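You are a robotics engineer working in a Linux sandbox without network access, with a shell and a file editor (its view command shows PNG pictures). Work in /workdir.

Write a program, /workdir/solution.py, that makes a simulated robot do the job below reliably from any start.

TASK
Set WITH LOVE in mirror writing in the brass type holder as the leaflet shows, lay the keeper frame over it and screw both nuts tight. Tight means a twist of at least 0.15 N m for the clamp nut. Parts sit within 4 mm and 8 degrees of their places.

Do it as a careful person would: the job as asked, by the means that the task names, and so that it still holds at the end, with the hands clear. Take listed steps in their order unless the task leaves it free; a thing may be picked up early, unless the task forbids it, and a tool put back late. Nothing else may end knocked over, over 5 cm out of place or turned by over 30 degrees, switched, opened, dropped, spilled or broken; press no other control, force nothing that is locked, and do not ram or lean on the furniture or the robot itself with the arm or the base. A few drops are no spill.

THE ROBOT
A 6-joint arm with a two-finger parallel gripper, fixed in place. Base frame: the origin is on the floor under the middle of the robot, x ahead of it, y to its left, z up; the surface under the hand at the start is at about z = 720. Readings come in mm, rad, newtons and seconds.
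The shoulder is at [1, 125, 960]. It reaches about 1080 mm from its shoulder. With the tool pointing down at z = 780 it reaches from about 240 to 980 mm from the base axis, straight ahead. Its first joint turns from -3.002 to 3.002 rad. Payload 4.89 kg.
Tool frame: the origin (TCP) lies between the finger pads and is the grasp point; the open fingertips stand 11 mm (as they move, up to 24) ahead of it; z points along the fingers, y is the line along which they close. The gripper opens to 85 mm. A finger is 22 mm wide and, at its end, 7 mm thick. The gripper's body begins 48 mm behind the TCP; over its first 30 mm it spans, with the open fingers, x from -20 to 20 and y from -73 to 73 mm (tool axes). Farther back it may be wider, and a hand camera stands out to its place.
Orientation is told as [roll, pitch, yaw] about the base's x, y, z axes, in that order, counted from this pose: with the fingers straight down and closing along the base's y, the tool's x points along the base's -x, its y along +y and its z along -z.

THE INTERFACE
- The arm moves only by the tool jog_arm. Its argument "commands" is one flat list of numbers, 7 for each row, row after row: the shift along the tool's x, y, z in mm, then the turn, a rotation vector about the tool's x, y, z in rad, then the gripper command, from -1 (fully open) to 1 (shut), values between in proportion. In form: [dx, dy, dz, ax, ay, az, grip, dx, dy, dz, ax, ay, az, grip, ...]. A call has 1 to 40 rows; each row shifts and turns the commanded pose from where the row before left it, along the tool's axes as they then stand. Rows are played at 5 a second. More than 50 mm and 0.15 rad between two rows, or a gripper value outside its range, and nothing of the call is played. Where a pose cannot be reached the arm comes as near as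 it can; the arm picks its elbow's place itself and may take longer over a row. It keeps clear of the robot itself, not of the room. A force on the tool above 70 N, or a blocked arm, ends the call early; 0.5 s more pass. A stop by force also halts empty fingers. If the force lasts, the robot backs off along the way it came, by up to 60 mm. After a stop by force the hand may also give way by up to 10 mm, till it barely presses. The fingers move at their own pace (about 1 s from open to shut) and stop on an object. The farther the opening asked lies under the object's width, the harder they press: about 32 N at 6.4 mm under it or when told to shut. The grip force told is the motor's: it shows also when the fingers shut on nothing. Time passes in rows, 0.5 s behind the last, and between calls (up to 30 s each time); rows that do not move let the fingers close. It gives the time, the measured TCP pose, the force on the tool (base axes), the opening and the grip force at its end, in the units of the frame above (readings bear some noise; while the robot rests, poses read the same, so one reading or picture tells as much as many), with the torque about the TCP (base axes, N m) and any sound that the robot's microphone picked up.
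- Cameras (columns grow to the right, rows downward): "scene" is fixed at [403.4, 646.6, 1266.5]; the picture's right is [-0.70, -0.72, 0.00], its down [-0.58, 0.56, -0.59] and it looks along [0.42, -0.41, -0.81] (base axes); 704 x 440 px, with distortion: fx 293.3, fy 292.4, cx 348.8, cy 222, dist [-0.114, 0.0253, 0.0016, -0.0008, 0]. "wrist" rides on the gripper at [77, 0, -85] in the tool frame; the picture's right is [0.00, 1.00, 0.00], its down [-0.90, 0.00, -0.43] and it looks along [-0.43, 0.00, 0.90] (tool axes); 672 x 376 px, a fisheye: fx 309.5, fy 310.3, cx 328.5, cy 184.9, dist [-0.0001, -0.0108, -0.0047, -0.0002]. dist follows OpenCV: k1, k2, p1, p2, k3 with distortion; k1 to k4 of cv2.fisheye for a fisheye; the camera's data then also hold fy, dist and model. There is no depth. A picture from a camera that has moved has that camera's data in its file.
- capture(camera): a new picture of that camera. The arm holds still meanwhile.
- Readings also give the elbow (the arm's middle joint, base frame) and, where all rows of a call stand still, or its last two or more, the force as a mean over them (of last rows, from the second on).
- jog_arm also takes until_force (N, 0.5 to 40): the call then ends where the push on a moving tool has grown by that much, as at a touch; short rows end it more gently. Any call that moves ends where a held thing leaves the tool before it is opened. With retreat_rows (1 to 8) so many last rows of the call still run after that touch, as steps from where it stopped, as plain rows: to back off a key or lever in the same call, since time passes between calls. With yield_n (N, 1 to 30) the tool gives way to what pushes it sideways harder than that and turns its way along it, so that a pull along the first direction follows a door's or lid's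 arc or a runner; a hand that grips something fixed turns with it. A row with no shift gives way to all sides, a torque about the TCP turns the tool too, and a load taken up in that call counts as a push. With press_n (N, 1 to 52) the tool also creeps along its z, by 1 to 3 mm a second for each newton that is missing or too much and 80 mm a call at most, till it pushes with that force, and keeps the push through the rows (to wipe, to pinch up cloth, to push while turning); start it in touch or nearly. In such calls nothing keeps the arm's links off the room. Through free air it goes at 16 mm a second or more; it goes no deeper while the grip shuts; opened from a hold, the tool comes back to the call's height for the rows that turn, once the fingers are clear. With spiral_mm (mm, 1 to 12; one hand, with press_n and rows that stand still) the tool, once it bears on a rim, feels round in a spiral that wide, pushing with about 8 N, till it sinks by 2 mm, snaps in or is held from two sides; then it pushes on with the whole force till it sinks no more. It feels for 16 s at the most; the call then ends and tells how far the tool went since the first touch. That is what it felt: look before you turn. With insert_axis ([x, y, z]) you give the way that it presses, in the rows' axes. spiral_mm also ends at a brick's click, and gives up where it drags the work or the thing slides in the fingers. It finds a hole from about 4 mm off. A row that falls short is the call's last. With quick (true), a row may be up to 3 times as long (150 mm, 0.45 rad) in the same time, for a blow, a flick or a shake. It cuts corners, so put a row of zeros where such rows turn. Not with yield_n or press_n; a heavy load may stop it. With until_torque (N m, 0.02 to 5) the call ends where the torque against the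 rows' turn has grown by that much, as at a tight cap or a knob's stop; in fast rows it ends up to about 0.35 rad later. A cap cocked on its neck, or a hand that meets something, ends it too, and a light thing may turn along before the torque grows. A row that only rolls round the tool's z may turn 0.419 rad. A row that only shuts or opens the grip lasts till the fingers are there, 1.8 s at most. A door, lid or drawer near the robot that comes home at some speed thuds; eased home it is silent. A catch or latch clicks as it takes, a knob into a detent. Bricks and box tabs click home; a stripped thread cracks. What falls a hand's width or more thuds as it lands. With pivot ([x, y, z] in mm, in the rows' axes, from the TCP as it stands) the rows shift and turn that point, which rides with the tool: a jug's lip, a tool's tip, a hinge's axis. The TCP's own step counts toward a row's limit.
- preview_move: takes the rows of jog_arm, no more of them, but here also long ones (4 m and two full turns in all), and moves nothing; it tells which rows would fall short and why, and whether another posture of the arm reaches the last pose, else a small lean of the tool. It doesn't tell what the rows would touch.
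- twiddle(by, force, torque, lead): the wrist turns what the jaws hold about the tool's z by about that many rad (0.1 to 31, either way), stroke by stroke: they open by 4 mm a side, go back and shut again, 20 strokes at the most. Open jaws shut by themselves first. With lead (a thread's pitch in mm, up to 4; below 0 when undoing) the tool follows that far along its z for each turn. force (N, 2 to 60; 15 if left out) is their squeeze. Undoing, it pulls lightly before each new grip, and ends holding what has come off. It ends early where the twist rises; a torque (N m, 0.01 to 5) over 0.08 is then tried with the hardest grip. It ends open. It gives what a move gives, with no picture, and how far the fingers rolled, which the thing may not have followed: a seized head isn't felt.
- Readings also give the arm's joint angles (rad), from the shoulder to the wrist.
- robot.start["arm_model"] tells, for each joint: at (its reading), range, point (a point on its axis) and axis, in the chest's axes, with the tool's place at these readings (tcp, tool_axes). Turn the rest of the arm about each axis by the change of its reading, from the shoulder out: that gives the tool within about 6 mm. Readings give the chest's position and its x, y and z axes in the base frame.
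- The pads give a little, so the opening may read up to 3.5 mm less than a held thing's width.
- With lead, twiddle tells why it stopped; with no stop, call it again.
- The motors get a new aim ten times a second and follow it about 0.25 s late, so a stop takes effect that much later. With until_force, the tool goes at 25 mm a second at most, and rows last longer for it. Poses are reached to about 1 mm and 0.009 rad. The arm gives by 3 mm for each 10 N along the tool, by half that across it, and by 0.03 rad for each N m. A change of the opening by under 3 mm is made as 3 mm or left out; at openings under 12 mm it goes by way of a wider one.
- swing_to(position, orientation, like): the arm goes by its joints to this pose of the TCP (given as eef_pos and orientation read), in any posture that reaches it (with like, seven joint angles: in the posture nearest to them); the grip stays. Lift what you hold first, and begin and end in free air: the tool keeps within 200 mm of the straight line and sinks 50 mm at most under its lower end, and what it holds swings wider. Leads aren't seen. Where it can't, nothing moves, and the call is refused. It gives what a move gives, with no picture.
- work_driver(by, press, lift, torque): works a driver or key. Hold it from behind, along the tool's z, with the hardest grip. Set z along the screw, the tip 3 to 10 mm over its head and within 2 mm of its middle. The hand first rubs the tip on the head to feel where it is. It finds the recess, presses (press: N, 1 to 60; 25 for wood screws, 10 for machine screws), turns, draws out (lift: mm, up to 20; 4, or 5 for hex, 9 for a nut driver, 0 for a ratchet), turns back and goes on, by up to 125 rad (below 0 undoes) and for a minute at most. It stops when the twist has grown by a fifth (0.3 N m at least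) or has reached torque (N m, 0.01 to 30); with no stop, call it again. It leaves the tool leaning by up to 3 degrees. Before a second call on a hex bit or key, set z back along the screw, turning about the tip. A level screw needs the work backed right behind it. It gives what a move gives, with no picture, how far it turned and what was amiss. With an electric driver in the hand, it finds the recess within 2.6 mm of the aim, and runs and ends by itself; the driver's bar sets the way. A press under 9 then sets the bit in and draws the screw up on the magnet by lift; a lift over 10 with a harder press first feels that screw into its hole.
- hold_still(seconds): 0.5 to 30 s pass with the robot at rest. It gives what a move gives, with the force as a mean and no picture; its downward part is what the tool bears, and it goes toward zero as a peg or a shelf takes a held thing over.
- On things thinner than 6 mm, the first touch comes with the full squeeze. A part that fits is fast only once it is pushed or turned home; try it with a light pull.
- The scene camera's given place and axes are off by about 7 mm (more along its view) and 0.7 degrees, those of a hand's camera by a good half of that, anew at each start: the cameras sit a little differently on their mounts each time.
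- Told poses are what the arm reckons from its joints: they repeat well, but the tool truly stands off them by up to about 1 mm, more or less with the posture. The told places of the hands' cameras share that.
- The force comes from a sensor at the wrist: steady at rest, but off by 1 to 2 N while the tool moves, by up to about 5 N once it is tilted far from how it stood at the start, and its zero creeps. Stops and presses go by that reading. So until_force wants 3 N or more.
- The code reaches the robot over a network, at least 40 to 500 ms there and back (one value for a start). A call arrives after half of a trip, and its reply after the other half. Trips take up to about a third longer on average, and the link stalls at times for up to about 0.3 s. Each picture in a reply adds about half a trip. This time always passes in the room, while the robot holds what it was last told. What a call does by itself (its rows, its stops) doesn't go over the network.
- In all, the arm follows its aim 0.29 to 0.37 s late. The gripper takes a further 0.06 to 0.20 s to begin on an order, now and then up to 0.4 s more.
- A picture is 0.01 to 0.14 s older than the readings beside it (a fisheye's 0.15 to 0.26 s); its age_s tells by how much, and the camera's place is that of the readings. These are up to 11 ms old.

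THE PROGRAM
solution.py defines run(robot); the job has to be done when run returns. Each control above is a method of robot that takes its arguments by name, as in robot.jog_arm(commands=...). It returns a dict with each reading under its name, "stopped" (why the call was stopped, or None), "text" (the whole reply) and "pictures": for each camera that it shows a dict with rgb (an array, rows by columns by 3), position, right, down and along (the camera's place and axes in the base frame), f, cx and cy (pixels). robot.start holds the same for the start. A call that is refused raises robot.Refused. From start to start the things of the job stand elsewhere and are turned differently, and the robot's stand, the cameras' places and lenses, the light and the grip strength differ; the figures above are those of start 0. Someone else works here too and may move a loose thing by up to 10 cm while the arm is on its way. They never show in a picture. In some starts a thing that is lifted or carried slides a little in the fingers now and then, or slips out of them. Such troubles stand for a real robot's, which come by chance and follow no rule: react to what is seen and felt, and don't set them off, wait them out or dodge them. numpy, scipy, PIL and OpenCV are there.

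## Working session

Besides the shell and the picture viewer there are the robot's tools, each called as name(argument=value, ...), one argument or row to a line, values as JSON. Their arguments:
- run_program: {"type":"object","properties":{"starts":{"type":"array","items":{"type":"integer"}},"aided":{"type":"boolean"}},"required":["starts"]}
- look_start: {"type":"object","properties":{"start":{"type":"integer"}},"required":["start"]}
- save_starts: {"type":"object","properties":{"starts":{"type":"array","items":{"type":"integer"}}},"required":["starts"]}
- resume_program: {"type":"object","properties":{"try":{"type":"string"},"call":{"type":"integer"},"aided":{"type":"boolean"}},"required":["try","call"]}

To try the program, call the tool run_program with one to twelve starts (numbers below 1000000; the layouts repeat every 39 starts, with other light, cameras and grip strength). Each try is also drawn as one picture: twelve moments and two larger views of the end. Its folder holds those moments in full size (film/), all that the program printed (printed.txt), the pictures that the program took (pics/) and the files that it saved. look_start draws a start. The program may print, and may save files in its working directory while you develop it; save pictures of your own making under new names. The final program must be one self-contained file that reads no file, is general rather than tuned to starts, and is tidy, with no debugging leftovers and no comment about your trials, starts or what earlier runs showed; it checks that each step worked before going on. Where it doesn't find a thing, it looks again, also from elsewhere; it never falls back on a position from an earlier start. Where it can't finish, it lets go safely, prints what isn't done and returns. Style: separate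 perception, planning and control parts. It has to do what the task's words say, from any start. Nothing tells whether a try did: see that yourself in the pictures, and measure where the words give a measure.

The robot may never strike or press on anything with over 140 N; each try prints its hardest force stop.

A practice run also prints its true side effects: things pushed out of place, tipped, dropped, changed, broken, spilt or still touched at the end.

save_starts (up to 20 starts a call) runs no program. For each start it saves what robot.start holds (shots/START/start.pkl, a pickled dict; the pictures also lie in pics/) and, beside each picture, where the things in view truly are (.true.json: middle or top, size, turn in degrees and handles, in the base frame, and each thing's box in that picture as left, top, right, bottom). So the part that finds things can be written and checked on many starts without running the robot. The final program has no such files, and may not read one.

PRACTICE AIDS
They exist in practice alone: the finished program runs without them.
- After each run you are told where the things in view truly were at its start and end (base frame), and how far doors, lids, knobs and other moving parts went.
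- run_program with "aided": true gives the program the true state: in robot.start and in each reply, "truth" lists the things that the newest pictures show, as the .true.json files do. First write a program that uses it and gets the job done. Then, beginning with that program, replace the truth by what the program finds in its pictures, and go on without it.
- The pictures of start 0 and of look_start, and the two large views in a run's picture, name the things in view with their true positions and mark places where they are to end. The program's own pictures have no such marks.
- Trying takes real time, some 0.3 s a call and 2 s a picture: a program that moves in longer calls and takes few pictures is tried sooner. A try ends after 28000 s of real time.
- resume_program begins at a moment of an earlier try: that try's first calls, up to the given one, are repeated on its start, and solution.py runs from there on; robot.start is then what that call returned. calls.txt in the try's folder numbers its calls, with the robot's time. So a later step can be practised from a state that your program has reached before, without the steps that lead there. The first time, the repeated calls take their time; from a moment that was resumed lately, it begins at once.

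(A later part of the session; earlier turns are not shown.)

```bash
cd /workdir; ls; wc -l src/*.py; ls dev
```

```text
build.py
dev
lib.py
pics
runs
shots
solution.py
src
start0
tab.py
v.png
v2.png
v3.png
v4.png
  175 src/a_head.py
  268 src/b_kit.py
  240 src/c_vision.py
  229 src/d_find.py
  263 src/dz_bench.py
  263 src/e_plan.py
  109 src/f_control.py
  353 src/g_job.py
 1900 total
_res.py
b_nut.py
base.py
c_blob.py
c_blob2.py
c_cal.py
c_cal2.py
c_hand.py
c_held.py
c_id.py
c_line.py
c_mat.py
c_plan.py
c_reach.py
c_sight.py
c_spots.py
c_tip.py
c_tmp.py
c_tmp2.py
cal.pkl
common.py
geo1.py
geo2.py
m0.npy
mk_resume.py
mont.py
rep.py
sub.py
t_all.py
t_fine.py
t_log.py
t_nut.py
t_nut2.py
t_nut3.py
t_place.py
vis0.py
```

```bash
cd /workdir; cat src/a_head.py src/b_kit.py src/c_vision.py
```

```text
"""Sets WITH LOVE in mirror writing in the type holder, lays the keeper frame on and screws it down.

Parts of this file: geometry, the kit's dimensions, perception, planning, control, the job.
Lengths are in mm, angles in rad, forces in N. A pose is a 4 x 4 matrix in the robot's base frame.
"""
from dataclasses import dataclass, field
from functools import lru_cache

import cv2
import numpy as np
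from numpy.lib.stride_tricks import sliding_window_view
from scipy import ndimage
from scipy.optimize import least_squares
from scipy.spatial.transform import Rotation


class Trouble(Exception):
    """A step did not go as planned."""


# ======================================================================================
# Geometry
# ======================================================================================

X, Y, Z = np.eye(3)
DEG = np.pi / 180


def make_pose(axes=None, origin=(0, 0, 0)):
    pose = np.eye(4)
    pose[:3, :3] = np.eye(3) if axes is None else axes
    pose[:3, 3] = origin
    return pose


def shift(x=0.0, y=0.0, z=0.0):
    return make_pose(origin=(x, y, z))


def turn(axis, angle=1.0):
    return make_pose(cv2.Rodrigues(np.asarray(axis, float) * angle)[0])


def inverse(pose):
    return make_pose(pose[:3, :3].T, -pose[:3, :3].T @ pose[:3, 3])


def apply(pose, points):
    return np.asarray(points, float) @ pose[:3, :3].T + pose[:3, 3]


def level_pose(origin, yaw):
    return shift(*origin) @ turn(Z, yaw)


def heading(vector):
    return np.arctan2(vector[1], vector[0])


def wrap(angle):
    return (angle + np.pi) % (2 * np.pi) - np.pi


def unit(vectors):
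    return vectors / np.maximum(np.linalg.norm(vectors, axis=-1, keepdims=True), 1e-9)


def rotation_between(a, b):
    """The rotation vector, in a's axes, that turns pose a into pose b."""
    return Rotation.from_matrix(a[:3, :3].T @ b[:3, :3]).as_rotvec()


def tilt_of(pose):
    return np.arccos(np.clip(pose[2, 2], -1, 1))


def plumbed(tool):
    """The tool's pose, turned the shortest way till the fingers point straight down."""
    axis = np.cross(tool[:3, 2], -Z)
    swing = turn(unit(axis), np.arctan2(np.linalg.norm(axis), -tool[2, 2]))
    return make_pose(swing[:3, :3] @ tool[:3, :3], tool[:3, 3])


def raised(pose, height):
    """The pose, lifted to that height if it is lower."""
    return shift(z=max(0.0, height - pose[2, 3])) @ pose


def drawn_in(pose, distance):
    """The pose, moved level toward the robot."""
    return shift(*-distance * unit(pose[:3, 3] * (X + Y))) @ pose


def apart(a, b):
    """The level distance of two points."""
    return float(np.hypot(a[0] - b[0], a[1] - b[1]))


def nudged(pose, step, axes):
    """The pose after a small shift and turn (six numbers, in the given axes) about its origin."""
    return make_pose(turn(axes @ step[3:])[:3, :3] @ pose[:3, :3], pose[:3, 3] + axes @ step[:3])


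@dataclass
class Box:
    low: np.ndarray
    high: np.ndarray
    pose: np.ndarray = field(default_factory=make_pose)

    def __post_init__(self):
        self.low, self.high = np.minimum(self.low, self.high), np.maximum(self.low, self.high)

    def placed(self, pose):
        return Box(self.low, self.high, pose @ self.pose)

    def grown(self, margin):
        return Box(self.low - margin, self.high + margin, self.pose)

    def widened(self, margin):
        return Box(self.low - margin * (X + Y), self.high + margin * (X + Y), self.pose)

    def corners(self):
        picks = np.array(list(np.ndindex(2, 2, 2)), bool)
        return apply(self.pose, np.where(picks, self.high, self.low))

    def under(self, points):
        """Which points lie over or under the box."""
        local = apply(inverse(self.pose), points)
        return ((local > self.low) & (local < self.high))[..., :2].all(-1)

    def hides(self, points, eye):
        """Which points have this box between them and the eye."""
        local = inverse(self.pose)
        start = apply(local, points)
        ray = apply(local, eye) - start + 1e-9
        a, b = (self.low - start) / ray, (self.high - start) / ray
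        enter, leave = np.minimum(a, b).max(-1), np.maximum(a, b).min(-1)
        return (enter < leave) & (leave > 0) & (enter < 1)


def least_gap(boxes, others):
    """A lower bound of the distance between two sets of boxes; below zero they overlap."""
    def measures(group):
        poses = np.array([box.pose for box in group])
        low, high = np.array([box.low for box in group]), np.array([box.high for box in group])
        axes = poses[:, :3, :3].transpose(0, 2, 1)
        return poses[:, :3, 3] + np.einsum("ni,nij->nj", (low + high) / 2, axes), axes, (high - low) / 2

    (middle_a, axes_a, half_a), (middle_b, axes_b, half_b) = measures(boxes), measures(others)
    a, b = np.broadcast_arrays(axes_a[:, None], axes_b[None])
    crossed = np.cross(a[:, :, :, None], b[:, :, None]).reshape(len(boxes), len(others), 9, 3)
    lines = np.concatenate([a, b, unit(crossed + 1e-6)], axis=2)
    distance = np.abs(lines @ (middle_a[:, None] - middle_b)[..., None])
    extent = (np.abs(lines @ a.swapaxes(2, 3)) @ half_a[:, None, :, None]
              + np.abs(lines @ b.swapaxes(2, 3)) @ half_b[None, :, :, None])
    return float((distance - extent).max(axis=2).min())


def centred_box(half_x, half_y, bottom, top):
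    return Box([-half_x, -half_y, bottom], [half_x, half_y, top])


def frame_boxes(outer, inner, bottom, top):
    """A plate with a window, as four boxes; outer and inner are half sizes."""
    sides = [Box([-outer[0], s * inner[1], bottom], [outer[0], s * outer[1], top]) for s in (-1, 1)]
    ends = [Box([s * inner[0], -outer[1], bottom], [s * outer[0], outer[1], top]) for s in (-1, 1)]
    return sides + ends


def in_sight(points, eye, boxes):
    seen = np.ones(np.shape(points)[:-1], bool)
    for box in boxes:
        seen &= ~box.hides(points, eye)
    return seen


# ======================================================================================
# The kit and the hand
# ======================================================================================
# The holder's frame lies in the middle of its top face, with x along the line of type and
# y toward the leaflet. The line begins at +x, and the letters' heads point to +y.

TABLE_HEIGHT = 720.0
LINE = "WITH LOVE"
SPACER, NUT, KEEPER = " ", "nut", "keeper"
SYMMETRIC = "IHON" + SPACER
WIDTH = {"W": 23.0, "I": 9.0, "T": 14.0, "H": 17.0, SPACER: 7.0, "L": 12.0, "O": 18.0, "V": 16.0,
         "E": 13.0, "K": 15.0, "N": 20.0}
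FOOT_HALF, FOOT_HEIGHT = 13.0, 4.8
BODY_HALF, BODY_HEIGHT, SPACER_HEIGHT, CHAMFER = 10.0, 20.2, 16.0, 1.0
TYPE_HEIGHT, STROKE = 22.6, 3.0

HOLDER_HALF, HOLDER_HEIGHT = (102.0, 25.0), 13.0
POCKET_HALF, POCKET_DEPTH = (65.5, 13.5), 5.85
STUD_X, STUD_RADIUS, STUD_HEIGHT = 86.0, 3.0, 18.0
KEEPER_HALF, WINDOW_HALF, KEEPER_THICKNESS, HOLE_RADIUS = (102.0, 22.0), (65.8, 10.7), 5.0, 3.7
NUT_RADIUS, NUT_HEIGHT, HUB_RADIUS, HUB_HEIGHT = 10.8, 14.0, 6.0, 5.0

THREAD_PITCH, PLAIN_TIP = 1.0, 6.0      # a nut drops over the stud's plain tip before its thread takes

BOARD_THICKNESS = 10.0
BOARD = Box([-300, -150, -HOLDER_HEIGHT - BOARD_THICKNESS], [300, 170, -HOLDER_HEIGHT])
LABEL = Box([-65, -145, -HOLDER_HEIGHT], [65, -127, -HOLDER_HEIGHT])
TABLE = Box([-900, -900, -200], [900, 900, BOARD.low[2]])
LEAFLET = Box([-230, 0, 0], [230, 120, 305], shift(0, 178, BOARD.low[2]) @ turn(X, -20 * DEG))
HOLDER_BODY = centred_box(*HOLDER_HALF, -HOLDER_HEIGHT, 0)
CORNER_BLOCKS = [Box([i * x, j * y, -HOLDER_HEIGHT], [i * 109, j * 32, -2.5])
                 for x, y in ((83, 25), (102, 13)) for i in (-1, 1) for j in (-1, 1)]
KEEPER_BARS = [Box([i * 69, 85, -HOLDER_HEIGHT], [i * 77, 135, -3]) for i in (-1, 1)]
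NUT_PEGS = [centred_box(half, half, -HOLDER_HEIGHT, top).placed(shift(i * 190, 70))
            for half, top in ((6.5, -1), (2.5, 9)) for i in (-1, 1)]
FIXTURES = CORNER_BLOCKS + KEEPER_BARS + NUT_PEGS
WORK_AREA = Box([-440, -300, -50], [440, 160, 50])
KEEPER_REST = shift(0, 110, -3)

PAD_HALF_WIDTH, PAD_THICKNESS, PAD_LENGTH = 11.0, 7.0, 38.0
FULL_OPENING = 85.0
CLEAR_HEIGHT = 68.0     # of the tool over the holder, at which it carries a part across the bench
FINGERS_DOWN = make_pose(np.diag([-1.0, 1.0, -1.0]))
CAMERA_ON_TOOL = make_pose(np.column_stack([Y, [-0.9026, 0, -0.4305], [-0.4305, 0, 0.9026]]),
                           (76.8, 0.0, -84.6))

BRASS, RAISED, INK, BLACK, STEEL = range(5)


def tip_ahead(opening):
    """How far the fingertips stand ahead of the tool's origin."""
    return float(np.interp(opening, [0, 12, 20, 25, 34, 42, 53, 64, 75, 85],
                           [23.9, 24.3, 24.2, 24.1, 23.3, 22.4, 20.5, 17.8, 14.6, 10.8]))


def finger_boxes(opening):
    """The pads, their backs and the links over them, in the tool's frame."""
    tip, inner = tip_ahead(opening), opening / 2
    boxes = []
    for s in (-1, 1):
        boxes += [Box([-PAD_HALF_WIDTH, s * inner, tip - PAD_LENGTH],
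                      [PAD_HALF_WIDTH, s * (inner + PAD_THICKNESS), tip]),
                  Box([-8, s * (inner + 5), tip - PAD_LENGTH], [8, s * (inner + 14), tip - 5]),
                  Box([-20, s * (inner + 2), -48], [20, s * max(inner + 36, 66), tip - 33])]
    return boxes


def hand_boxes(opening):
    """The fingers, and with some room to spare the gripper's body, the flange and the camera."""
    return finger_boxes(opening) + [centred_box(26, 78, -80, -46), centred_box(46, 50, -290, -74),
                                    Box([-70, -26, -48], [70, 26, 11], CAMERA_ON_TOOL)]


def pen_strokes(letter):
    """The middle lines of a letter's strokes, mirrored as they stand on the slug."""
    angles = np.linspace(0, 2 * np.pi, 25)
    strokes = {
        "W": [[(-1, 1), (-0.52, -1), (0, 0.6), (0.52, -1), (1, 1)]],
        "I": [[(0, -1), (0, 1)], [(-1, 1), (1, 1)], [(-1, -1), (1, -1)]],
        "T": [[(0, -1), (0, 1)], [(-1, 1), (1, 1)]],
        "H": [[(-1, -1), (-1, 1)], [(1, -1), (1, 1)], [(-1, 0), (1, 0)]],
        "L": [[(1, 1), (1, -1), (-1, -1)]],
        "O": [np.column_stack([np.cos(angles), np.sin(angles)])],
        "V": [[(-1, 1), (0, -1), (1, 1)]],
        "E": [[(-1, 1), (1, 1), (1, -1), (-1, -1)], [(1, 0), (-0.7, 0)]],
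        "K": [[(1, -1), (1, 1)], [(-1, 1), (1, -0.2)], [(0.3, 0.2), (-1, -1)]],
        "N": [[(1, -1), (1, 1), (-1, -1), (-1, 1)]],
    }[letter]
    return [np.array(line, float) * [(WIDTH[letter] - 5) / 2, 6.0] for line in strokes]


def stroke_offsets(letter, points):
    """For each point of the face, the vector to the nearest middle line of the letter."""
    starts = np.vstack([line[:-1] for line in pen_strokes(letter)])
    spans = np.vstack([line[1:] for line in pen_strokes(letter)]) - starts
    along = np.clip(((points[:, None] - starts) * spans).sum(-1) / (spans ** 2).sum(-1), 0, 1)
    offsets = starts + along[..., None] * spans - points[:, None]
    return offsets[np.arange(len(points)), np.linalg.norm(offsets, axis=-1).argmin(1)]


class Shape:
    """A part as the camera meets it: solid boxes, points on its edges, spots of its surface."""

    def __init__(self, solids):
        self.solids = solids
        self.edges = np.zeros((0, 7))     # point, direction, length that it stands for
        self.skin = np.zeros((0, 8))      # point, normal, area that it stands for, material
        self.hull = np.vstack([box.corners() for box in solids])

    def add_line(self, corners, spacing=2.0):
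        corners = np.array(corners, float)
        for a, b in zip(corners[:-1], corners[1:]):
            length = np.linalg.norm(b - a)
            count = max(1, round(length / spacing))
            rows = [[*(a + (b - a) * (i + 0.5) / count), *unit(b - a), length / count] for i in range(count)]
            self.edges = np.vstack([self.edges, rows])

    def add_rectangle(self, half, z, spacing):
        self.add_line([(half[0] * i, half[1] * j, z) for i, j in
                       [(-1, -1), (1, -1), (1, 1), (-1, 1), (-1, -1)]], spacing)

    def add_circle(self, x, z, radius, count):
        angles = np.linspace(0, 2 * np.pi, count + 1)
        radius /= np.cos(np.pi / count)
        self.add_line([(x + radius * np.cos(a), radius * np.sin(a), z) for a in angles], 100)

    def add_face(self, corner, u, v, material, spacing=2.5):
        """A rectangle spanned by u and v; it faces along u x v. Returns its rows of the skin."""
        u, v = np.array(u, float), np.array(v, float)
        counts = [max(1, round(np.linalg.norm(side) / spacing)) for side in (u, v)]
        normal = np.cross(u, v)
        rows = [[*(corner + u * (i + 0.5) / counts[0] + v * (j + 0.5) / counts[1]), *unit(normal),
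                 np.linalg.norm(normal) / np.prod(counts), material] for i, j in np.ndindex(*counts)]
        self.skin = np.vstack([self.skin, rows])
        return self.skin[-len(rows):]

    def add_walls(self, box, material):
        """The four upright faces of a box."""
        dx, dy, dz = np.diag(box.high - box.low)
        for corner, u in ((box.low, dx), (box.low + dx, dy), (box.low + dx + dy, -dx), (box.low + dy, -dy)):
            self.add_face(corner, u, dz, material)

    def boxes(self, pose):
        return [box.placed(pose) for box in self.solids]

    def visible(self, rows, pose, eye):
        """The rows of edges or skin that the part itself does not hide from the eye."""
        local_eye = apply(inverse(pose), eye)
        return rows[in_sight(rows[:, :3], local_eye, [box.grown(-0.05) for box in self.solids])]

    def resting(self, pose, height):
        """The pose, raised or lowered till the part's lowest point is at that height."""
        return shift(z=height - apply(pose, self.hull)[:, 2].min()) @ pose

    def bounds(self, pose):
        return Box(self.hull.min(0), self.hull.max(0), pose)

    def middle(self, pose):
        return apply(pose, (self.hull.min(0) + self.hull.max(0)) / 2)


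def body_height(kind):
    return SPACER_HEIGHT if kind == SPACER else BODY_HEIGHT


@lru_cache(None)
def slug_shape(kind):
    """A slug's frame lies in the middle of its sole, with x across its width and z to its face."""
    half, top = WIDTH[kind] / 2, body_height(kind)
    foot = centred_box(half, FOOT_HALF, 0, FOOT_HEIGHT)
    body = centred_box(half, BODY_HALF, FOOT_HEIGHT - 0.2, top - CHAMFER)
    crown = centred_box(half - 0.6, BODY_HALF - CHAMFER, top - CHAMFER - 0.2, top)
    shape = Shape([foot, body, crown])
    flank = [(FOOT_HALF, 0), (FOOT_HALF, FOOT_HEIGHT), (BODY_HALF, FOOT_HEIGHT), (BODY_HALF, top - CHAMFER)]
    profile = [(-y, z) for y, z in flank[::-1]] + flank
    for x in (-half, half):
        shape.add_line([(x, y, z) for y, z in profile])
    for y, z in profile:
        shape.add_line([(-half, y, z), (half, y, z)])
    shape.add_rectangle(crown.high, top, 2.0)
    shape.add_walls(foot, BRASS)
    shape.add_walls(body, BRASS)
    shape.add_face(foot.low, 2 * FOOT_HALF * Y, 2 * half * X, BRASS)
    for y in (-FOOT_HALF, BODY_HALF):
        shape.add_face(np.array([-half, y, FOOT_HEIGHT]), 2 * half * X, (FOOT_HALF - BODY_HALF) * Y, BRASS)
< truncated lines 362-415 >
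...nut's frame lies in the middle of its hub's end, with z to its knurled head."""
    side = NUT_RADIUS * np.cos(np.pi / 4)
    head = [centred_box(side, side, HUB_HEIGHT, NUT_HEIGHT).placed(turn(Z, a * np.pi / 12)) for a in range(6)]
    shape = Shape(head + [centred_box(HUB_RADIUS - 1, HUB_RADIUS - 1, 0, HUB_HEIGHT)])
    for z in (HUB_HEIGHT, NUT_HEIGHT):
        shape.add_circle(0, z, NUT_RADIUS, 36)
    for z in (0, NUT_HEIGHT):
        shape.add_circle(0, z, STUD_RADIUS + 0.3, 12)
    shape.add_circle(0, 0, HUB_RADIUS, 20)
    for angle in np.arange(12) * np.pi / 6:
        rim = turn(Z, angle)
        shape.add_face(apply(rim, [HUB_RADIUS, -1.6, 0]), 3.2 * rim[:3, 1], HUB_HEIGHT * Z, BLACK)
    for box in head[:2]:
        dx, dy, dz = (box.pose[:3, :3] * (box.high - box.low)).T
        shape.add_face(apply(box.pose, box.low) + dz, dx, dy, BLACK)
        shape.add_face(apply(box.pose, box.low), dy, dx, BLACK)
    for angle in np.arange(16) * np.pi / 8:
        rim = turn(Z, angle)
        shape.add_face(apply(rim, [NUT_RADIUS, -2.1, HUB_HEIGHT]), 4.2 * rim[:3, 1],
                       (NUT_HEIGHT - HUB_HEIGHT) * Z, BLACK)
    return shape


def shape_of(kind):
    return nut_shape() if kind == NUT else keeper_shape() if kind == KEEPER else slug_shape(kind)


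def name_of(kind):
    return {NUT: "clamp nut", KEEPER: "keeper frame", SPACER: "spacer"}.get(kind, f"letter {kind}")

# ======================================================================================
# Perception: pictures and the fitting of shapes to them
# ======================================================================================

def soft_step(value, width):
    return 0.5 + 0.5 * np.tanh(value / width)


def yellowness(rgb):
    """How far green exceeds blue; where green is burnt out, the true excess is greater than it shows."""
    return np.log((rgb[..., 1] + 8) / (rgb[..., 2] + 8)) * (1 + soft_step(rgb[..., 1] - 246, 5))


def lightness(rgb):
    return np.log((rgb[..., 0] + rgb[..., 1]) / 2 + 8)


class View:
    """A picture with its camera. The mount is the camera's true pose in the frame of its told pose."""

    def __init__(self, picture, mount=None, opening=None):
        self.lens = {key: value for key, value in picture.items() if key != "rgb"}
        self.rgb = np.asarray(picture["rgb"], np.float32)
        axes = np.column_stack([picture["right"], picture["down"], picture["along"]])
        self.told = make_pose(Rotation.from_matrix(axes).as_matrix(), picture["position"])
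        self.tool = self.told @ inverse(CAMERA_ON_TOOL)
        self.fingers = [] if opening is None else [box.placed(self.tool) for box in finger_boxes(opening)]
        self.remount(np.eye(4) if mount is None else mount)

    def remount(self, mount):
        self.camera = self.told @ mount
        self.eye = self.camera[:3, 3]

    def project(self, points, camera=None):
        local = apply(inverse(self.camera if camera is None else camera), points)
        k = self.lens["dist"]
        if self.lens["model"] == "fisheye":
            radius = np.hypot(local[..., 0], local[..., 1]) + 1e-9
            angle = np.arctan2(radius, local[..., 2])
            flat = local[..., :2] * (angle * np.polyval([*k[3::-1], 1], angle ** 2) / radius)[..., None]
            flat[angle > 1.05] = 9.0
        else:
            flat = local[..., :2] / np.maximum(local[..., 2:], 1e-3)
            flat = flat * np.polyval([k[4], k[1], k[0], 1], np.minimum((flat ** 2).sum(-1), 4))[..., None]
        return flat * [self.lens["f"], self.lens["fy"]] + [self.lens["cx"], self.lens["cy"]]

    def shows(self, points, blockers=(), margin=1.0):
        """Which points are in the picture, and behind neither the fingers nor the blockers."""
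        pixels = self.project(points)
        inside = ((pixels > 2) & (pixels < np.array(self.rgb.shape[1::-1]) - 3)).all(-1)
        return inside & in_sight(points, self.eye, [box.grown(margin) for box in self.fingers] + list(blockers))

    def shows_round(self, point, radius, blockers=()):
        return bool(self.shows(point + radius * np.array([X, -X, Y, -Y, 0 * Z]), blockers).all())

    def slant(self, point):
        return np.arctan2(apart(point, self.eye), self.eye[2] - point[2])

    def colours(self, pixels):
        pixels = np.clip(pixels, -1e4, 1e4).astype(np.float32)
        return cv2.remap(self.rgb, pixels[..., 0], pixels[..., 1], cv2.INTER_LINEAR,
                         borderMode=cv2.BORDER_REPLICATE)

    def onto_level(self, points, height):
        """Where the sight lines through the points meet a level plane."""
        rays = points - self.eye
        return self.eye + rays * ((height - self.eye[2]) / rays[..., 2])[..., None]

    def find_edges(self, points, directions, reach):
        """Seeks a step in colour across each edge point. Returns pixels, normals and strengths."""
        pixels = self.project(points)
        along = unit(self.project(points + 0.2 * directions) - pixels)
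        across = along[:, ::-1] * [-1, 1]
        offsets = np.arange(-reach - 2, reach + 2.01, 0.25)
        line = pixels[:, None] + offsets[:, None] * across[:, None]
        rgb = sum(self.colours(line + k * along[:, None]) for k in (-1, 0, 1)) / 3
        profile = np.dstack([rgb, 110 * yellowness(rgb)])
        slope = 4 * np.linalg.norm(ndimage.gaussian_filter1d(profile, 1.6, axis=1, order=1), axis=2)
        peaks = (slope == ndimage.maximum_filter1d(slope, 3, axis=1)) & (np.abs(offsets) <= reach)
        worth = peaks * np.sqrt(slope) * np.exp(-(offsets / reach) ** 2)
        rows, best = np.arange(len(points)), np.clip(worth.argmax(1), 1, len(offsets) - 2)
        before, top, after = (slope[rows, best + k] for k in (-1, 0, 1))
        fine = np.clip(0.5 * (before - after) / np.minimum(before - 2 * top + after, -1e-6), -1, 1)
        strength = soft_step(top - 6, 3) * (worth.max(1) > 0)
        return pixels + (offsets[best] + 0.25 * fine)[:, None] * across, across, strength


class EdgeMatch:
    """The edges of a shape, each tied to the line in one picture where it was found."""

    def __init__(self, view, shape, pose, reach, blockers=()):
        rows = shape.visible(shape.edges, pose, view.eye)
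        rows = rows[view.shows(apply(pose, rows[:, :3]), blockers)]
        self.view, self.points = view, rows[:, :3]
        self.pixels, self.normals, self.strength = np.zeros((0, 2)), np.zeros((0, 2)), np.zeros(0)
        if len(rows):
            self.pixels, self.normals, self.strength = view.find_edges(
                apply(pose, self.points), rows[:, 3:6] @ pose[:3, :3].T, reach)

    def misses(self, pose, camera=None):
        return ((self.view.project(apply(pose, self.points), camera) - self.pixels) * self.normals).sum(1)


LEVEL = (5, 5, 0.4, 0.004, 0.004, 0.2)       # how far a fit may shift and turn a part that stands level
SLIDING = (5, 5, 5, 0.004, 0.004, 0.004)
LOOSE = (5, 5, 3, 0.15, 0.15, 0.2)


def fit_pose(views, shape, pose, play=LEVEL, reaches=(3, 2, 1.5, 1.2), blockers=(), axes=np.eye(3)):
    """Moves the shape till its edges lie on those of the pictures.

    Returns the pose and the share of the visible edges that were found.
    """
    step, stiffness, support = np.zeros(6), np.diag(1 / np.array(play, float) ** 2), 0.0
    probes = np.diag([0.05] * 3 + [0.001] * 3)
    for reach in reaches:
        matches = [EdgeMatch(view, shape, nudged(pose, step, axes), reach, blockers) for view in views]
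        strength = np.concatenate([match.strength for match in matches])
        if len(strength) < 8:
            return pose, 0.0

        def misses(change):
            moved = nudged(pose, change, axes)
            return np.concatenate([match.misses(moved) for match in matches])

        miss = misses(step)
        slopes = np.column_stack([(misses(step + probe) - miss) / probe.sum() for probe in probes])
        for _ in range(4):
            weight = strength / (1 + (miss / (0.35 * reach)) ** 2)
            change = -np.linalg.solve((slopes.T * weight) @ slopes + stiffness,
                                      slopes.T @ (weight * miss) + stiffness @ step)
            step, miss = step + change, miss + slopes @ change
        support = float(np.mean(strength * (np.abs(miss) < 0.8)))
    return nudged(pose, step, axes), support


class Patch:
    """One picture redrawn on a level plane, as maps of how well each spot suits an edge or a material."""
    BINS = 8
    AREA_WEIGHT = 0.25

    def __init__(self, view, centre, half, holder, blockers=(), step=0.5):
        self.view, self.centre, self.step = view, np.array(centre, float), step
        self.middle = round(half / step)
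        axis = np.arange(-self.middle, self.middle + 1) * step
        self.points = self.centre + axis[:, None, None] * X + axis[None, :, None] * Y
        self.rgb = cv2.GaussianBlur(view.colours(view.project(self.points)), (0, 0), 0.7)
        coarse = view.shows(self.points[::3, ::3], blockers, margin=2.0).astype(np.uint8)
        self.valid = cv2.erode(cv2.resize(coarse, self.rgb.shape[:2]), np.ones((3, 3))) > 0
        self.materials = self._materials(holder)
        edges = self._edges()
        self.sharp = (np.concatenate([edges, self.materials]) * self.valid).astype(np.float32)
        broad = [cv2.GaussianBlur(cv2.dilate(edge, np.ones((3, 3))), (0, 0), 1.0) for edge in edges]
        self.broad = (np.concatenate([broad, self.materials]) * self.valid).astype(np.float32)

    def _ground_tone(self, tones, sample, usual):
        """The slowly changing tone of one kind of ground, with the things on it left out."""
        if sample.sum() * self.step ** 2 < 900:
            return np.broadcast_to(usual, tones.shape)
        tone = np.median(tones[sample], axis=0)
        sample = sample & (tones[..., 0] < tone[0] + 0.25)
        layers = np.dstack([np.clip(tones - tone, -0.5, 0.5), np.ones_like(sample)]) * sample[..., None]
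        small = cv2.resize(layers, None, fx=self.step / 4, fy=self.step / 4, interpolation=cv2.INTER_AREA)
        small = np.where(small[..., 2:] > 0.5, small, cv2.GaussianBlur(small, (0, 0), 4))
        local = cv2.medianBlur((128 + 100 * small / (small[..., 2:] + 1e-4)).astype(np.uint8), 21)
        return tone + (cv2.resize(local, sample.shape)[..., :2] - 128.0) / 100

    def _materials(self, holder):
        """Judges each spot by how much yellower and lighter it is than the board, label or table."""
        level = self.view.onto_level(self.points, holder[2, 3] + BOARD.high[2])
        on_board, on_label = BOARD.placed(holder).under(level), LABEL.placed(holder).under(level)
        tones = np.dstack([yellowness(self.rgb), lightness(self.rgb)])
        sample = on_board & self.valid
        board = np.median(tones[sample], axis=0) if sample.any() else tones.mean((0, 1))
        excess = np.zeros_like(tones)
        for area, usual in ((on_board & ~on_label, (0, 0)), (on_label, (0.25, 0.7)), (~on_board, (0.3, 0.45))):
            usual = np.minimum(board + usual, lightness(np.full(3, 255.0)))
            excess[area] = (tones - self._ground_tone(tones, area & self.valid, usual))[area]
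        yellower, lighter = np.moveaxis(excess, -1, 0)
        gleam = soft_step(lighter - np.where(on_board & ~on_label, 0.33, 0.17), 0.06)
        brass = np.maximum(soft_step(yellower - 0.2, 0.06), 0.75 * gleam)
        black = soft_step(-lighter - 0.45, 0.12) * soft_step(0.2 - yellower, 0.06)
        steel = soft_step(lighter - 0.2, 0.1) * soft_step(0.2 - yellower, 0.06)
        relief = np.tanh((tones[..., 1] - cv2.GaussianBlur(tones[..., 1], (0, 0), 3 / self.step)) / 0.15)
        return np.array([2 * brass - 1, 2 * relief, -1.5 * relief, 2 * black - 1, 2 * steel - 1])

    def _edges(self):
        channels = np.dstack([lightness(self.rgb), 1.5 * yellowness(self.rgb)])
        gx, gy = (cv2.Sobel(channels, -1, *order) / 8 for order in ((0, 1), (1, 0)))
        angles = np.arange(self.BINS) * np.pi / self.BINS
        along = np.array([np.linalg.norm(gx * np.cos(a) + gy * np.sin(a), axis=-1) for a in angles])
        maps = []
        for across, lengthwise in zip(np.roll(along, self.BINS // 2, axis=0), along):
            rise = np.maximum(across - 0.7 * lengthwise - 0.5 * cv2.GaussianBlur(across, (0, 0), 2.5), 0)
            maps.append(1.3 * rise / (rise + 0.03) - 0.3)
        return np.array(maps, np.float32)

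    def _template(self, shape, pose):
        """The map, row, column and weight for each visible edge point and spot of the shape."""
        view, axes, height = self.view, pose[:3, :3].T, self.centre[2]
        edges, skin = (shape.visible(rows, pose, view.eye) for rows in (shape.edges, shape.skin))
        points = apply(pose, edges[:, :3])
        spots = view.onto_level(points, height)
        run = (view.onto_level(points + 0.1 * edges[:, 3:6] @ axes, height) - spots) / 0.1
        bins = np.round(np.arctan2(run[:, 1], run[:, 0]) * self.BINS / np.pi) % self.BINS
        points = apply(pose, skin[:, :3])
        sight = view.eye - points
        facing = np.maximum((skin[:, 3:6] @ axes * sight).sum(1) / sight[:, 2], 0)
        spots = np.vstack([spots, view.onto_level(points, height)])
        cells = np.round((spots - self.centre)[:, :2] / self.step).astype(int) + self.middle
        weights = np.concatenate([edges[:, 6] * np.linalg.norm(run, axis=1),
                                  self.AREA_WEIGHT * skin[:, 6] * facing])
        return np.concatenate([bins, self.BINS + skin[:, 7]]).astype(int), cells, weights.astype(np.float32)

    def votes(self, shape, pose, reach, stride):
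        """The shape's score for every level shift of up to reach cells, in steps of stride."""
        maps, cells, weights = self._template(shape, pose)
        keep = (np.abs(cells - self.middle) <= self.middle - reach).all(1)
        windows = sliding_window_view(self.broad, (2 * reach + 1,) * 2, axis=(1, 2))[..., ::stride, ::stride]
        rows, columns = (cells[keep] - reach).T
        return np.tensordot(weights[keep], windows[maps[keep], rows, columns], 1)

    def score(self, shape, pose):
        """The shape's score at exactly this pose, and the score that a perfect picture would give."""
        maps, cells, weights = self._template(shape, pose)
        keep = (np.abs(cells - self.middle) <= self.middle).all(1)
        rows, columns = cells[keep].T
        return np.array([weights[keep] @ self.sharp[maps[keep], rows, columns],
                         weights[keep] @ self.valid[rows, columns]])


def best_shift(patches, shape, pose, reach, stride=3):
    """Slides the shape over the patches by up to reach mm. Returns the best score and its pose."""
    step = patches[0].step
    cells = stride * round(reach / step / stride)
    votes = sum(patch.votes(shape, pose, cells, stride) for patch in patches)
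    best = np.unravel_index(votes.argmax(), votes.shape)
    return float(votes.max()), shift(*(np.array(best) * stride - cells) * step) @ pose
```

```bash
cd /workdir; sed -n 180,245p src/b_kit.py; cat src/d_find.py
```

```text
        shape.add_line([(-half, y, z), (half, y, z)])
    shape.add_rectangle(crown.high, top, 2.0)
    shape.add_walls(foot, BRASS)
    shape.add_walls(body, BRASS)
    shape.add_face(foot.low, 2 * FOOT_HALF * Y, 2 * half * X, BRASS)
    for y in (-FOOT_HALF, BODY_HALF):
        shape.add_face(np.array([-half, y, FOOT_HEIGHT]), 2 * half * X, (FOOT_HALF - BODY_HALF) * Y, BRASS)
    face = shape.add_face(crown.high * [-1, -1, 1], 2 * crown.high[0] * X, 2 * crown.high[1] * Y, BRASS, 1.25)
    if kind != SPACER:
        raised = np.linalg.norm(stroke_offsets(kind, face[:, :2]), axis=1) < STROKE / 2
        face[raised, 2], face[:, 7] = TYPE_HEIGHT, np.where(raised, RAISED, INK)
        shape.edges = np.vstack([shape.edges, letter_outline(kind)])
        shape.hull = np.vstack([shape.hull, face[raised, :3]])
    return shape


def letter_outline(letter, spacing=1.5):
    """Edge rows round the raised letter."""
    grid = np.mgrid[-12:12:0.1, -9:9:0.1].transpose(1, 2, 0)
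    near = np.linalg.norm(stroke_offsets(letter, grid.reshape(-1, 2)), axis=1) < STROKE / 2
    loops, _ = cv2.findContours(near.reshape(grid.shape[:2]).astype(np.uint8), cv2.RETR_LIST,
                                cv2.CHAIN_APPROX_NONE)
    points = np.vstack([grid[loop[:, 0, 1], loop[:, 0, 0]][::round(spacing / 0.115)] for loop in loops])
    offsets = stroke_offsets(letter, points)
    inward = unit(offsets)
    points = points + offsets - inward * STROKE / 2
    return np.array([[*p, TYPE_HEIGHT, n[1], -n[0], 0, spacing] for p, n in zip(points, inward)])


@lru_cache(None)
def holder_shape():
    studs = [centred_box(STUD_RADIUS, STUD_RADIUS, 0, STUD_HEIGHT).placed(shift(s * STUD_X)) for s in (-1, 1)]
    shape = Shape(frame_boxes(HOLDER_HALF, POCKET_HALF, -HOLDER_HEIGHT, 0) + studs)
    shape.add_rectangle(HOLDER_HALF, 0, 4.0)
    shape.add_rectangle(POCKET_HALF, 0, 3.0)
    for y in (-HOLDER_HALF[1], HOLDER_HALF[1]):
        shape.add_line([(-80, y, -HOLDER_HEIGHT), (80, y, -HOLDER_HEIGHT)], 8.0)
    shape.add_face(np.array([-HOLDER_HALF[0], -HOLDER_HALF[1], 0]),
                   2 * HOLDER_HALF[0] * X, 2 * HOLDER_HALF[1] * Y, BRASS, 6.0)
    return shape


@lru_cache(None)
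def keeper_shape():
    """The keeper's frame lies in the middle of its lower face."""
    top = KEEPER_THICKNESS
    shape = Shape(frame_boxes(KEEPER_HALF, WINDOW_HALF, 0, top))
    for s in (-1, 1):
        shape.add_line([(x * (KEEPER_HALF[0] - 4), s * KEEPER_HALF[1], top) for x in (-1, 1)], 4.0)
        shape.add_line([(s * KEEPER_HALF[0], y * (KEEPER_HALF[1] - 4), top) for y in (-1, 1)], 3.0)
        shape.add_circle(s * STUD_X, top, HOLE_RADIUS, 12)
    shape.add_rectangle(WINDOW_HALF, top, 3.0)
    for box in shape.solids:
        dx, dy, dz = np.diag(box.high - box.low)
        shape.add_face(box.low + dz, dx, dy, STEEL, 6.0)
    return shape


@lru_cache(None)
def nut_shape():
    """A nut's frame lies in the middle of its hub's end, with z to its knurled head."""
    side = NUT_RADIUS * np.cos(np.pi / 4)
    head = [centred_box(side, side, HUB_HEIGHT, NUT_HEIGHT).placed(turn(Z, a * np.pi / 12)) for a in range(6)]
    shape = Shape(head + [centred_box(HUB_RADIUS - 1, HUB_RADIUS - 1, 0, HUB_HEIGHT)])
    for z in (HUB_HEIGHT, NUT_HEIGHT):
        shape.add_circle(0, z, NUT_RADIUS, 36)


# ======================================================================================
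# Perception: finding the holder and the loose parts
# ======================================================================================

def level_grid(frame, half, step):
    """Points on a frame's x-y plane, as rows along x and columns along y."""
    xs, ys = (np.arange(-size, size + step / 2, step) for size in half)
    return apply(frame, xs[:, None, None] * X + ys[None, :, None] * Y)


def sight_holder(view, centre, half, step):
    """Seeks a yellow bar of the holder's size on a duller ground. Returns its contrast and pose."""
    best = (0.0, None)
    length, width = HOLDER_HALF
    for yaw in np.arange(-90, 90, 1.5 * step) * DEG:
        points = level_grid(level_pose(centre, yaw), (half, half), step)
        yellow = np.where(view.shows(points), yellowness(view.colours(view.project(points))), np.nan)
        bar = cv2.blur(np.nan_to_num(yellow, nan=-0.5), (round(1.7 * width / step), round(0.45 * length / step)))
        strip = cv2.blur(np.nan_to_num(yellow, nan=0.3), (round(14 / step), round(0.45 * length / step)))

        def beside(image, x, y):
            return np.roll(image, (round(x / step), round(y / step)), (0, 1))

        stations = np.linspace(-0.75, 0.75, 4) * length
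        inside = np.array([beside(bar, x, 0) for x in stations])
        around = np.array([beside(strip, x, s * (width + 12)) for x in stations for s in (-1, 1)])
        contrast = (inside.min(0) + inside.mean(0)) / 2 - around.mean(0) - around.std(0)
        if contrast.max() > best[0]:
            spot = points[np.unravel_index(contrast.argmax(), contrast.shape)]
            away = spot @ turn(Z, yaw)[:3, 1] > 0
            best = (float(contrast.max()), level_pose(spot, yaw if away else yaw + np.pi))
    return best


def fit_holder(view, guess, reach):
    """The holder's pose as this one picture shows it, and the share of its edges that were found."""
    patch = Patch(view, guess[:3, 3], 160, guess, step=1.0)
    tries = [best_shift([patch], holder_shape(), shift(z=z) @ guess @ turn(Z, yaw * DEG), reach, 2)
             for z in (-12, -8, -4, 0, 4, 8, 12) for yaw in (-4, -2, 0, 2, 4)]
    fits = [fit_pose([view], holder_shape(), start, (5, 5, 5, 0.01, 0.01, 0.1), (4, 3, 2, 1.5, 1.2))
            for _, start in sorted(tries, key=lambda found: -found[0])[:6]]
    return max(fits, key=lambda fit: fit[1])


def calibrate(views, poses, height):
    """Finds the camera's mount and the holder's pose that explain several pictures together.

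    The poses are the holder's as each picture shows it. Its height has to be given, since pictures
    from an upright hand cannot tell that from the height of the camera on its mount.
    """
    guess = level_pose([*np.mean([pose[:2, 3] for pose in poses], axis=0), height], heading(poses[0][:3, 0]))
    play = np.array([8, 8, 12, 0.01, 0.01, 0.01, 50, 50, 0.01, 0.002, 0.002, 0.5])

    def unpack(values):
        return nudged(np.eye(4), values[:6], np.eye(3)), nudged(guess, values[6:], np.eye(3))

    values = np.zeros(12)
    for _ in range(3):
        matches = [EdgeMatch(view, holder_shape(), pose, 1.5) for view, pose in zip(views, poses)]

        def misses(trial):
            mount, holder = unpack(trial)
            return np.concatenate([match.strength * match.misses(holder, match.view.told @ mount)
                                   for match in matches] + [trial / play])

        values = least_squares(misses, values, loss="soft_l1", f_scale=0.4, x_scale=play).x
        mount, holder = unpack(values)
        for view in views:
            view.remount(mount)
        poses = [holder] * len(views)
    return mount, level_pose(holder[:3, 3], heading(holder[:3, 0]))


def small_things(view, holder, blockers, reach=230):
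    """The middles of the blobs of a slug's or nut's size that one picture shows round its own middle."""
    centre = view.onto_level(view.eye + view.camera[:3, 2], holder[2, 3] - 6)
    patch = Patch(view, centre, reach, holder, blockers, step=1.5)
    marked = ((np.maximum(patch.materials[BRASS], patch.materials[BLACK]) > 0.2) & patch.valid).astype(np.uint8)
    marked = cv2.morphologyEx(cv2.morphologyEx(marked, cv2.MORPH_CLOSE, np.ones((3, 3))), cv2.MORPH_OPEN, np.ones((4, 4)))
    count, labels = cv2.connectedComponents(marked)
    spots = []
    for index in range(1, count):
        points = patch.points[labels == index]
        if 70 < len(points) * patch.step ** 2 and np.ptp(points, axis=0).max() < 58:
            spots.append(points.mean(0))
    return [spot for spot in spots if view.shows_round(spot, 20)]



def lying_postures(kind):
    """How a part can lie on a level ground: on either side, on its front or back, or last on its face."""
    if kind == NUT:
        return [turn(Y, np.pi / 2), turn(Y, -np.pi / 2), turn(Y, np.pi)]
    flank = np.pi / 2 + np.arctan2(FOOT_HALF - BODY_HALF, body_height(kind) - CHAMFER - FOOT_HEIGHT)
    return [turn(Y, np.pi / 2), turn(Y, -np.pi / 2), turn(X, flank), turn(X, -flank), turn(X, np.pi)]


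def yaws(count):
    return [turn(Z, 2 * np.pi * i / count) for i in range(count)]


def grounds_near(spot, holder):
    """The heights of the board or the table, or of both near the board's edge."""
    board, top = BOARD.placed(holder), holder[2, 3] - HOLDER_HEIGHT
    return [top] * bool(board.grown(12).under(spot)) + [top - BOARD_THICKNESS] * (not board.grown(-12).under(spot))


def leans_near(spot, holder):
    """The turns of a slug whose sole rests half on the board's edge and half on the table."""
    local = apply(inverse(holder), spot)
    edges = [(BOARD.low, 0, -1), (BOARD.high, 0, 1), (BOARD.low, 1, -1), (BOARD.high, 1, 1)]
    return [turn(np.cross(Z, side * holder[:3, axis]), angle * DEG) for corner, axis, side in edges
            if abs(local[axis] - corner[axis] - 8 * side) < 16 for angle in (23, 31)]


@dataclass
class Reading:
    """What some pictures say that a thing is, and how it lies."""
    kind: str
    pose: np.ndarray
    score: float
    quality: float      # the score as a share of what a perfect picture would give
    support: float      # the share of the edges that were found
    lead: float = 1.0   # by what share the score beats that of any other letter or posture

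    @property
    def middle(self):
        return shape_of(self.kind).middle(self.pose)

    @property
    def face_up(self):
        return tilt_of(self.pose) < 50 * DEG

    @property
    def sure(self):
        return self.face_up and self.quality > 0.42 and self.lead > 0.1

    def differs_from(self, other):
        along, upward = (self.pose[:3, axis] @ other.pose[:3, axis] for axis in (0, 2))
        along = 1 if self.kind == NUT else abs(along) if self.kind in SYMMETRIC else along
        return self.kind != other.kind or min(along, upward) < 0.8


def best_reading(readings):
    best = max(readings, key=lambda reading: reading.score)
    rival = max([reading.score for reading in readings if reading.differs_from(best)], default=0.0)
    best.lead = 1 - rival / max(best.score, 1.0)
    return best


class Examiner:
    """Tests guesses about the thing at one spot against the pictures that show it."""

    def __init__(self, views, spot, holder, blockers):
        self.views, self.spot, self.holder, self.blockers = views, spot, holder, blockers
        self.patches = [Patch(view, spot, 50, holder, blockers) for view in views]
        self.grounds = grounds_near(spot, holder)

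    def judge(self, kind, pose, play):
        pose, support = fit_pose(self.views, shape_of(kind), pose, play, blockers=self.blockers)
        score, full = sum(patch.score(shape_of(kind), pose) for patch in self.patches)
        return Reading(kind, pose, score, score / max(full, 1.0), support)

    def sift(self, guesses, play, keep):
        """Each guess is a kind, a turn and the height that it rests on. Returns the better ones, fitted."""
        tries = []
        for kind, axes, ground in guesses:
            shape = shape_of(kind)
            start = shape.resting(shift(*self.spot - shape.middle(axes)) @ axes, ground)
            tries.append((*best_shift(self.patches, shape, start, 10), kind))
        tries.sort(key=lambda found: -found[0])
        return [self.judge(kind, pose, play) for _, pose, kind in tries[:keep]]

    def upright(self, letters):
        slugs = [(kind, yaw, ground) for kind in letters for yaw in yaws(36) for ground in self.grounds]
        nuts = [(NUT, posture, ground + rise) for ground in self.grounds
                for posture, rise in ((np.eye(4), 0), (np.eye(4), 6), (np.eye(4), 12), (turn(Y, np.pi), 0))]
        return self.sift(slugs, LEVEL, 12) + self.sift(nuts, SLIDING, 4)

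    def tipped(self, letters):
        lying = [(kind, yaw @ posture, ground) for kind in [*letters, NUT] for posture in lying_postures(kind)
                 for yaw in yaws(30) for ground in self.grounds]
        leaning = [(kind, lean @ yaw, self.holder[2, 3] + TABLE.high[2]) for kind in letters
                   for yaw in yaws(30) for lean in leans_near(self.spot, self.holder)]
        return self.sift(lying, LEVEL, 24) + self.sift(leaning, LOOSE, 12)


def fit_held(view, kind, expected):
    """How a part sits between the pads, as its pose in the tool's frame, and the share of its edges found.

    One picture cannot tell which way a small part slid, so it is taken to have slid along the fingers.
    """
    play = (3, 0.3, 3, 0.004, 0.05, 0.004) if kind == KEEPER else (0.1, 0.3, 3, 0.004, 0.004, 0.004)
    fits = []
    for z in np.arange(-6, 12, 1.5):
        pose, support = fit_pose([view], shape_of(kind), view.tool @ shift(z=z) @ expected, play,
                                 axes=view.tool[:3, :3])
        pose = inverse(view.tool) @ pose
        fits.append((support - 0.008 * np.linalg.norm(pose[:3, 3] - expected[:3, 3]), pose, support))
    return max(fits, key=lambda fit: fit[0])[1:]


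def fit_seated(view, kind, expected, blockers):
    """Reads a letter near its place in the holder. One that stands too high shows as shifted sideways."""
    shape = slug_shape(kind)
    patch = Patch(view, apply(expected, TYPE_HEIGHT * Z), 40, expected @ shift(z=POCKET_DEPTH), blockers)
    start = best_shift([patch], shape, expected, 7, 1)[1]
    pose, support = fit_pose([view], shape, start, (1.5, 1.5, 0.01, 0.004, 0.004, 0.05), (1.5, 1.2), blockers)
    score, full = patch.score(shape, pose)
    return Reading(kind, pose, score, score / max(full, 1.0), support)


def sight_keeper(view, centre, holder, blockers):
    """The best place for the keeper within a hand's length of a spot."""
    patch = Patch(view, centre, 250, holder, blockers, step=1.5)
    starts = [level_pose(centre, heading(holder[:3, 0]) + yaw * DEG) for yaw in range(-88, 90, 4)]
    return max((best_shift([patch], keeper_shape(), start, 130, 2) for start in starts), key=lambda fit: fit[0])[1]


def fit_keeper(views, guess, holder, blockers):
    """The keeper's pose from pictures taken from two sides, and the share of its edges that were found."""
    patches = [Patch(view, guess[:3, 3], 130, holder, blockers, step=0.75) for view in views]
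    tries = [best_shift(patches, keeper_shape(), shift(z=z) @ guess @ turn(Z, yaw * DEG), 12, 2)
             for z in (-20, -15, -10, -5, 0, 5) for yaw in (-3, -1.5, 0, 1.5, 3)]
    fits = [fit_pose(views, keeper_shape(), start, (5, 5, 5, 0.01, 0.01, 0.1), (4, 3, 2, 1.5, 1.2), blockers)
            for _, start in sorted(tries, key=lambda found: -found[0])[:4]]
    return max(fits, key=lambda fit: fit[1])
```

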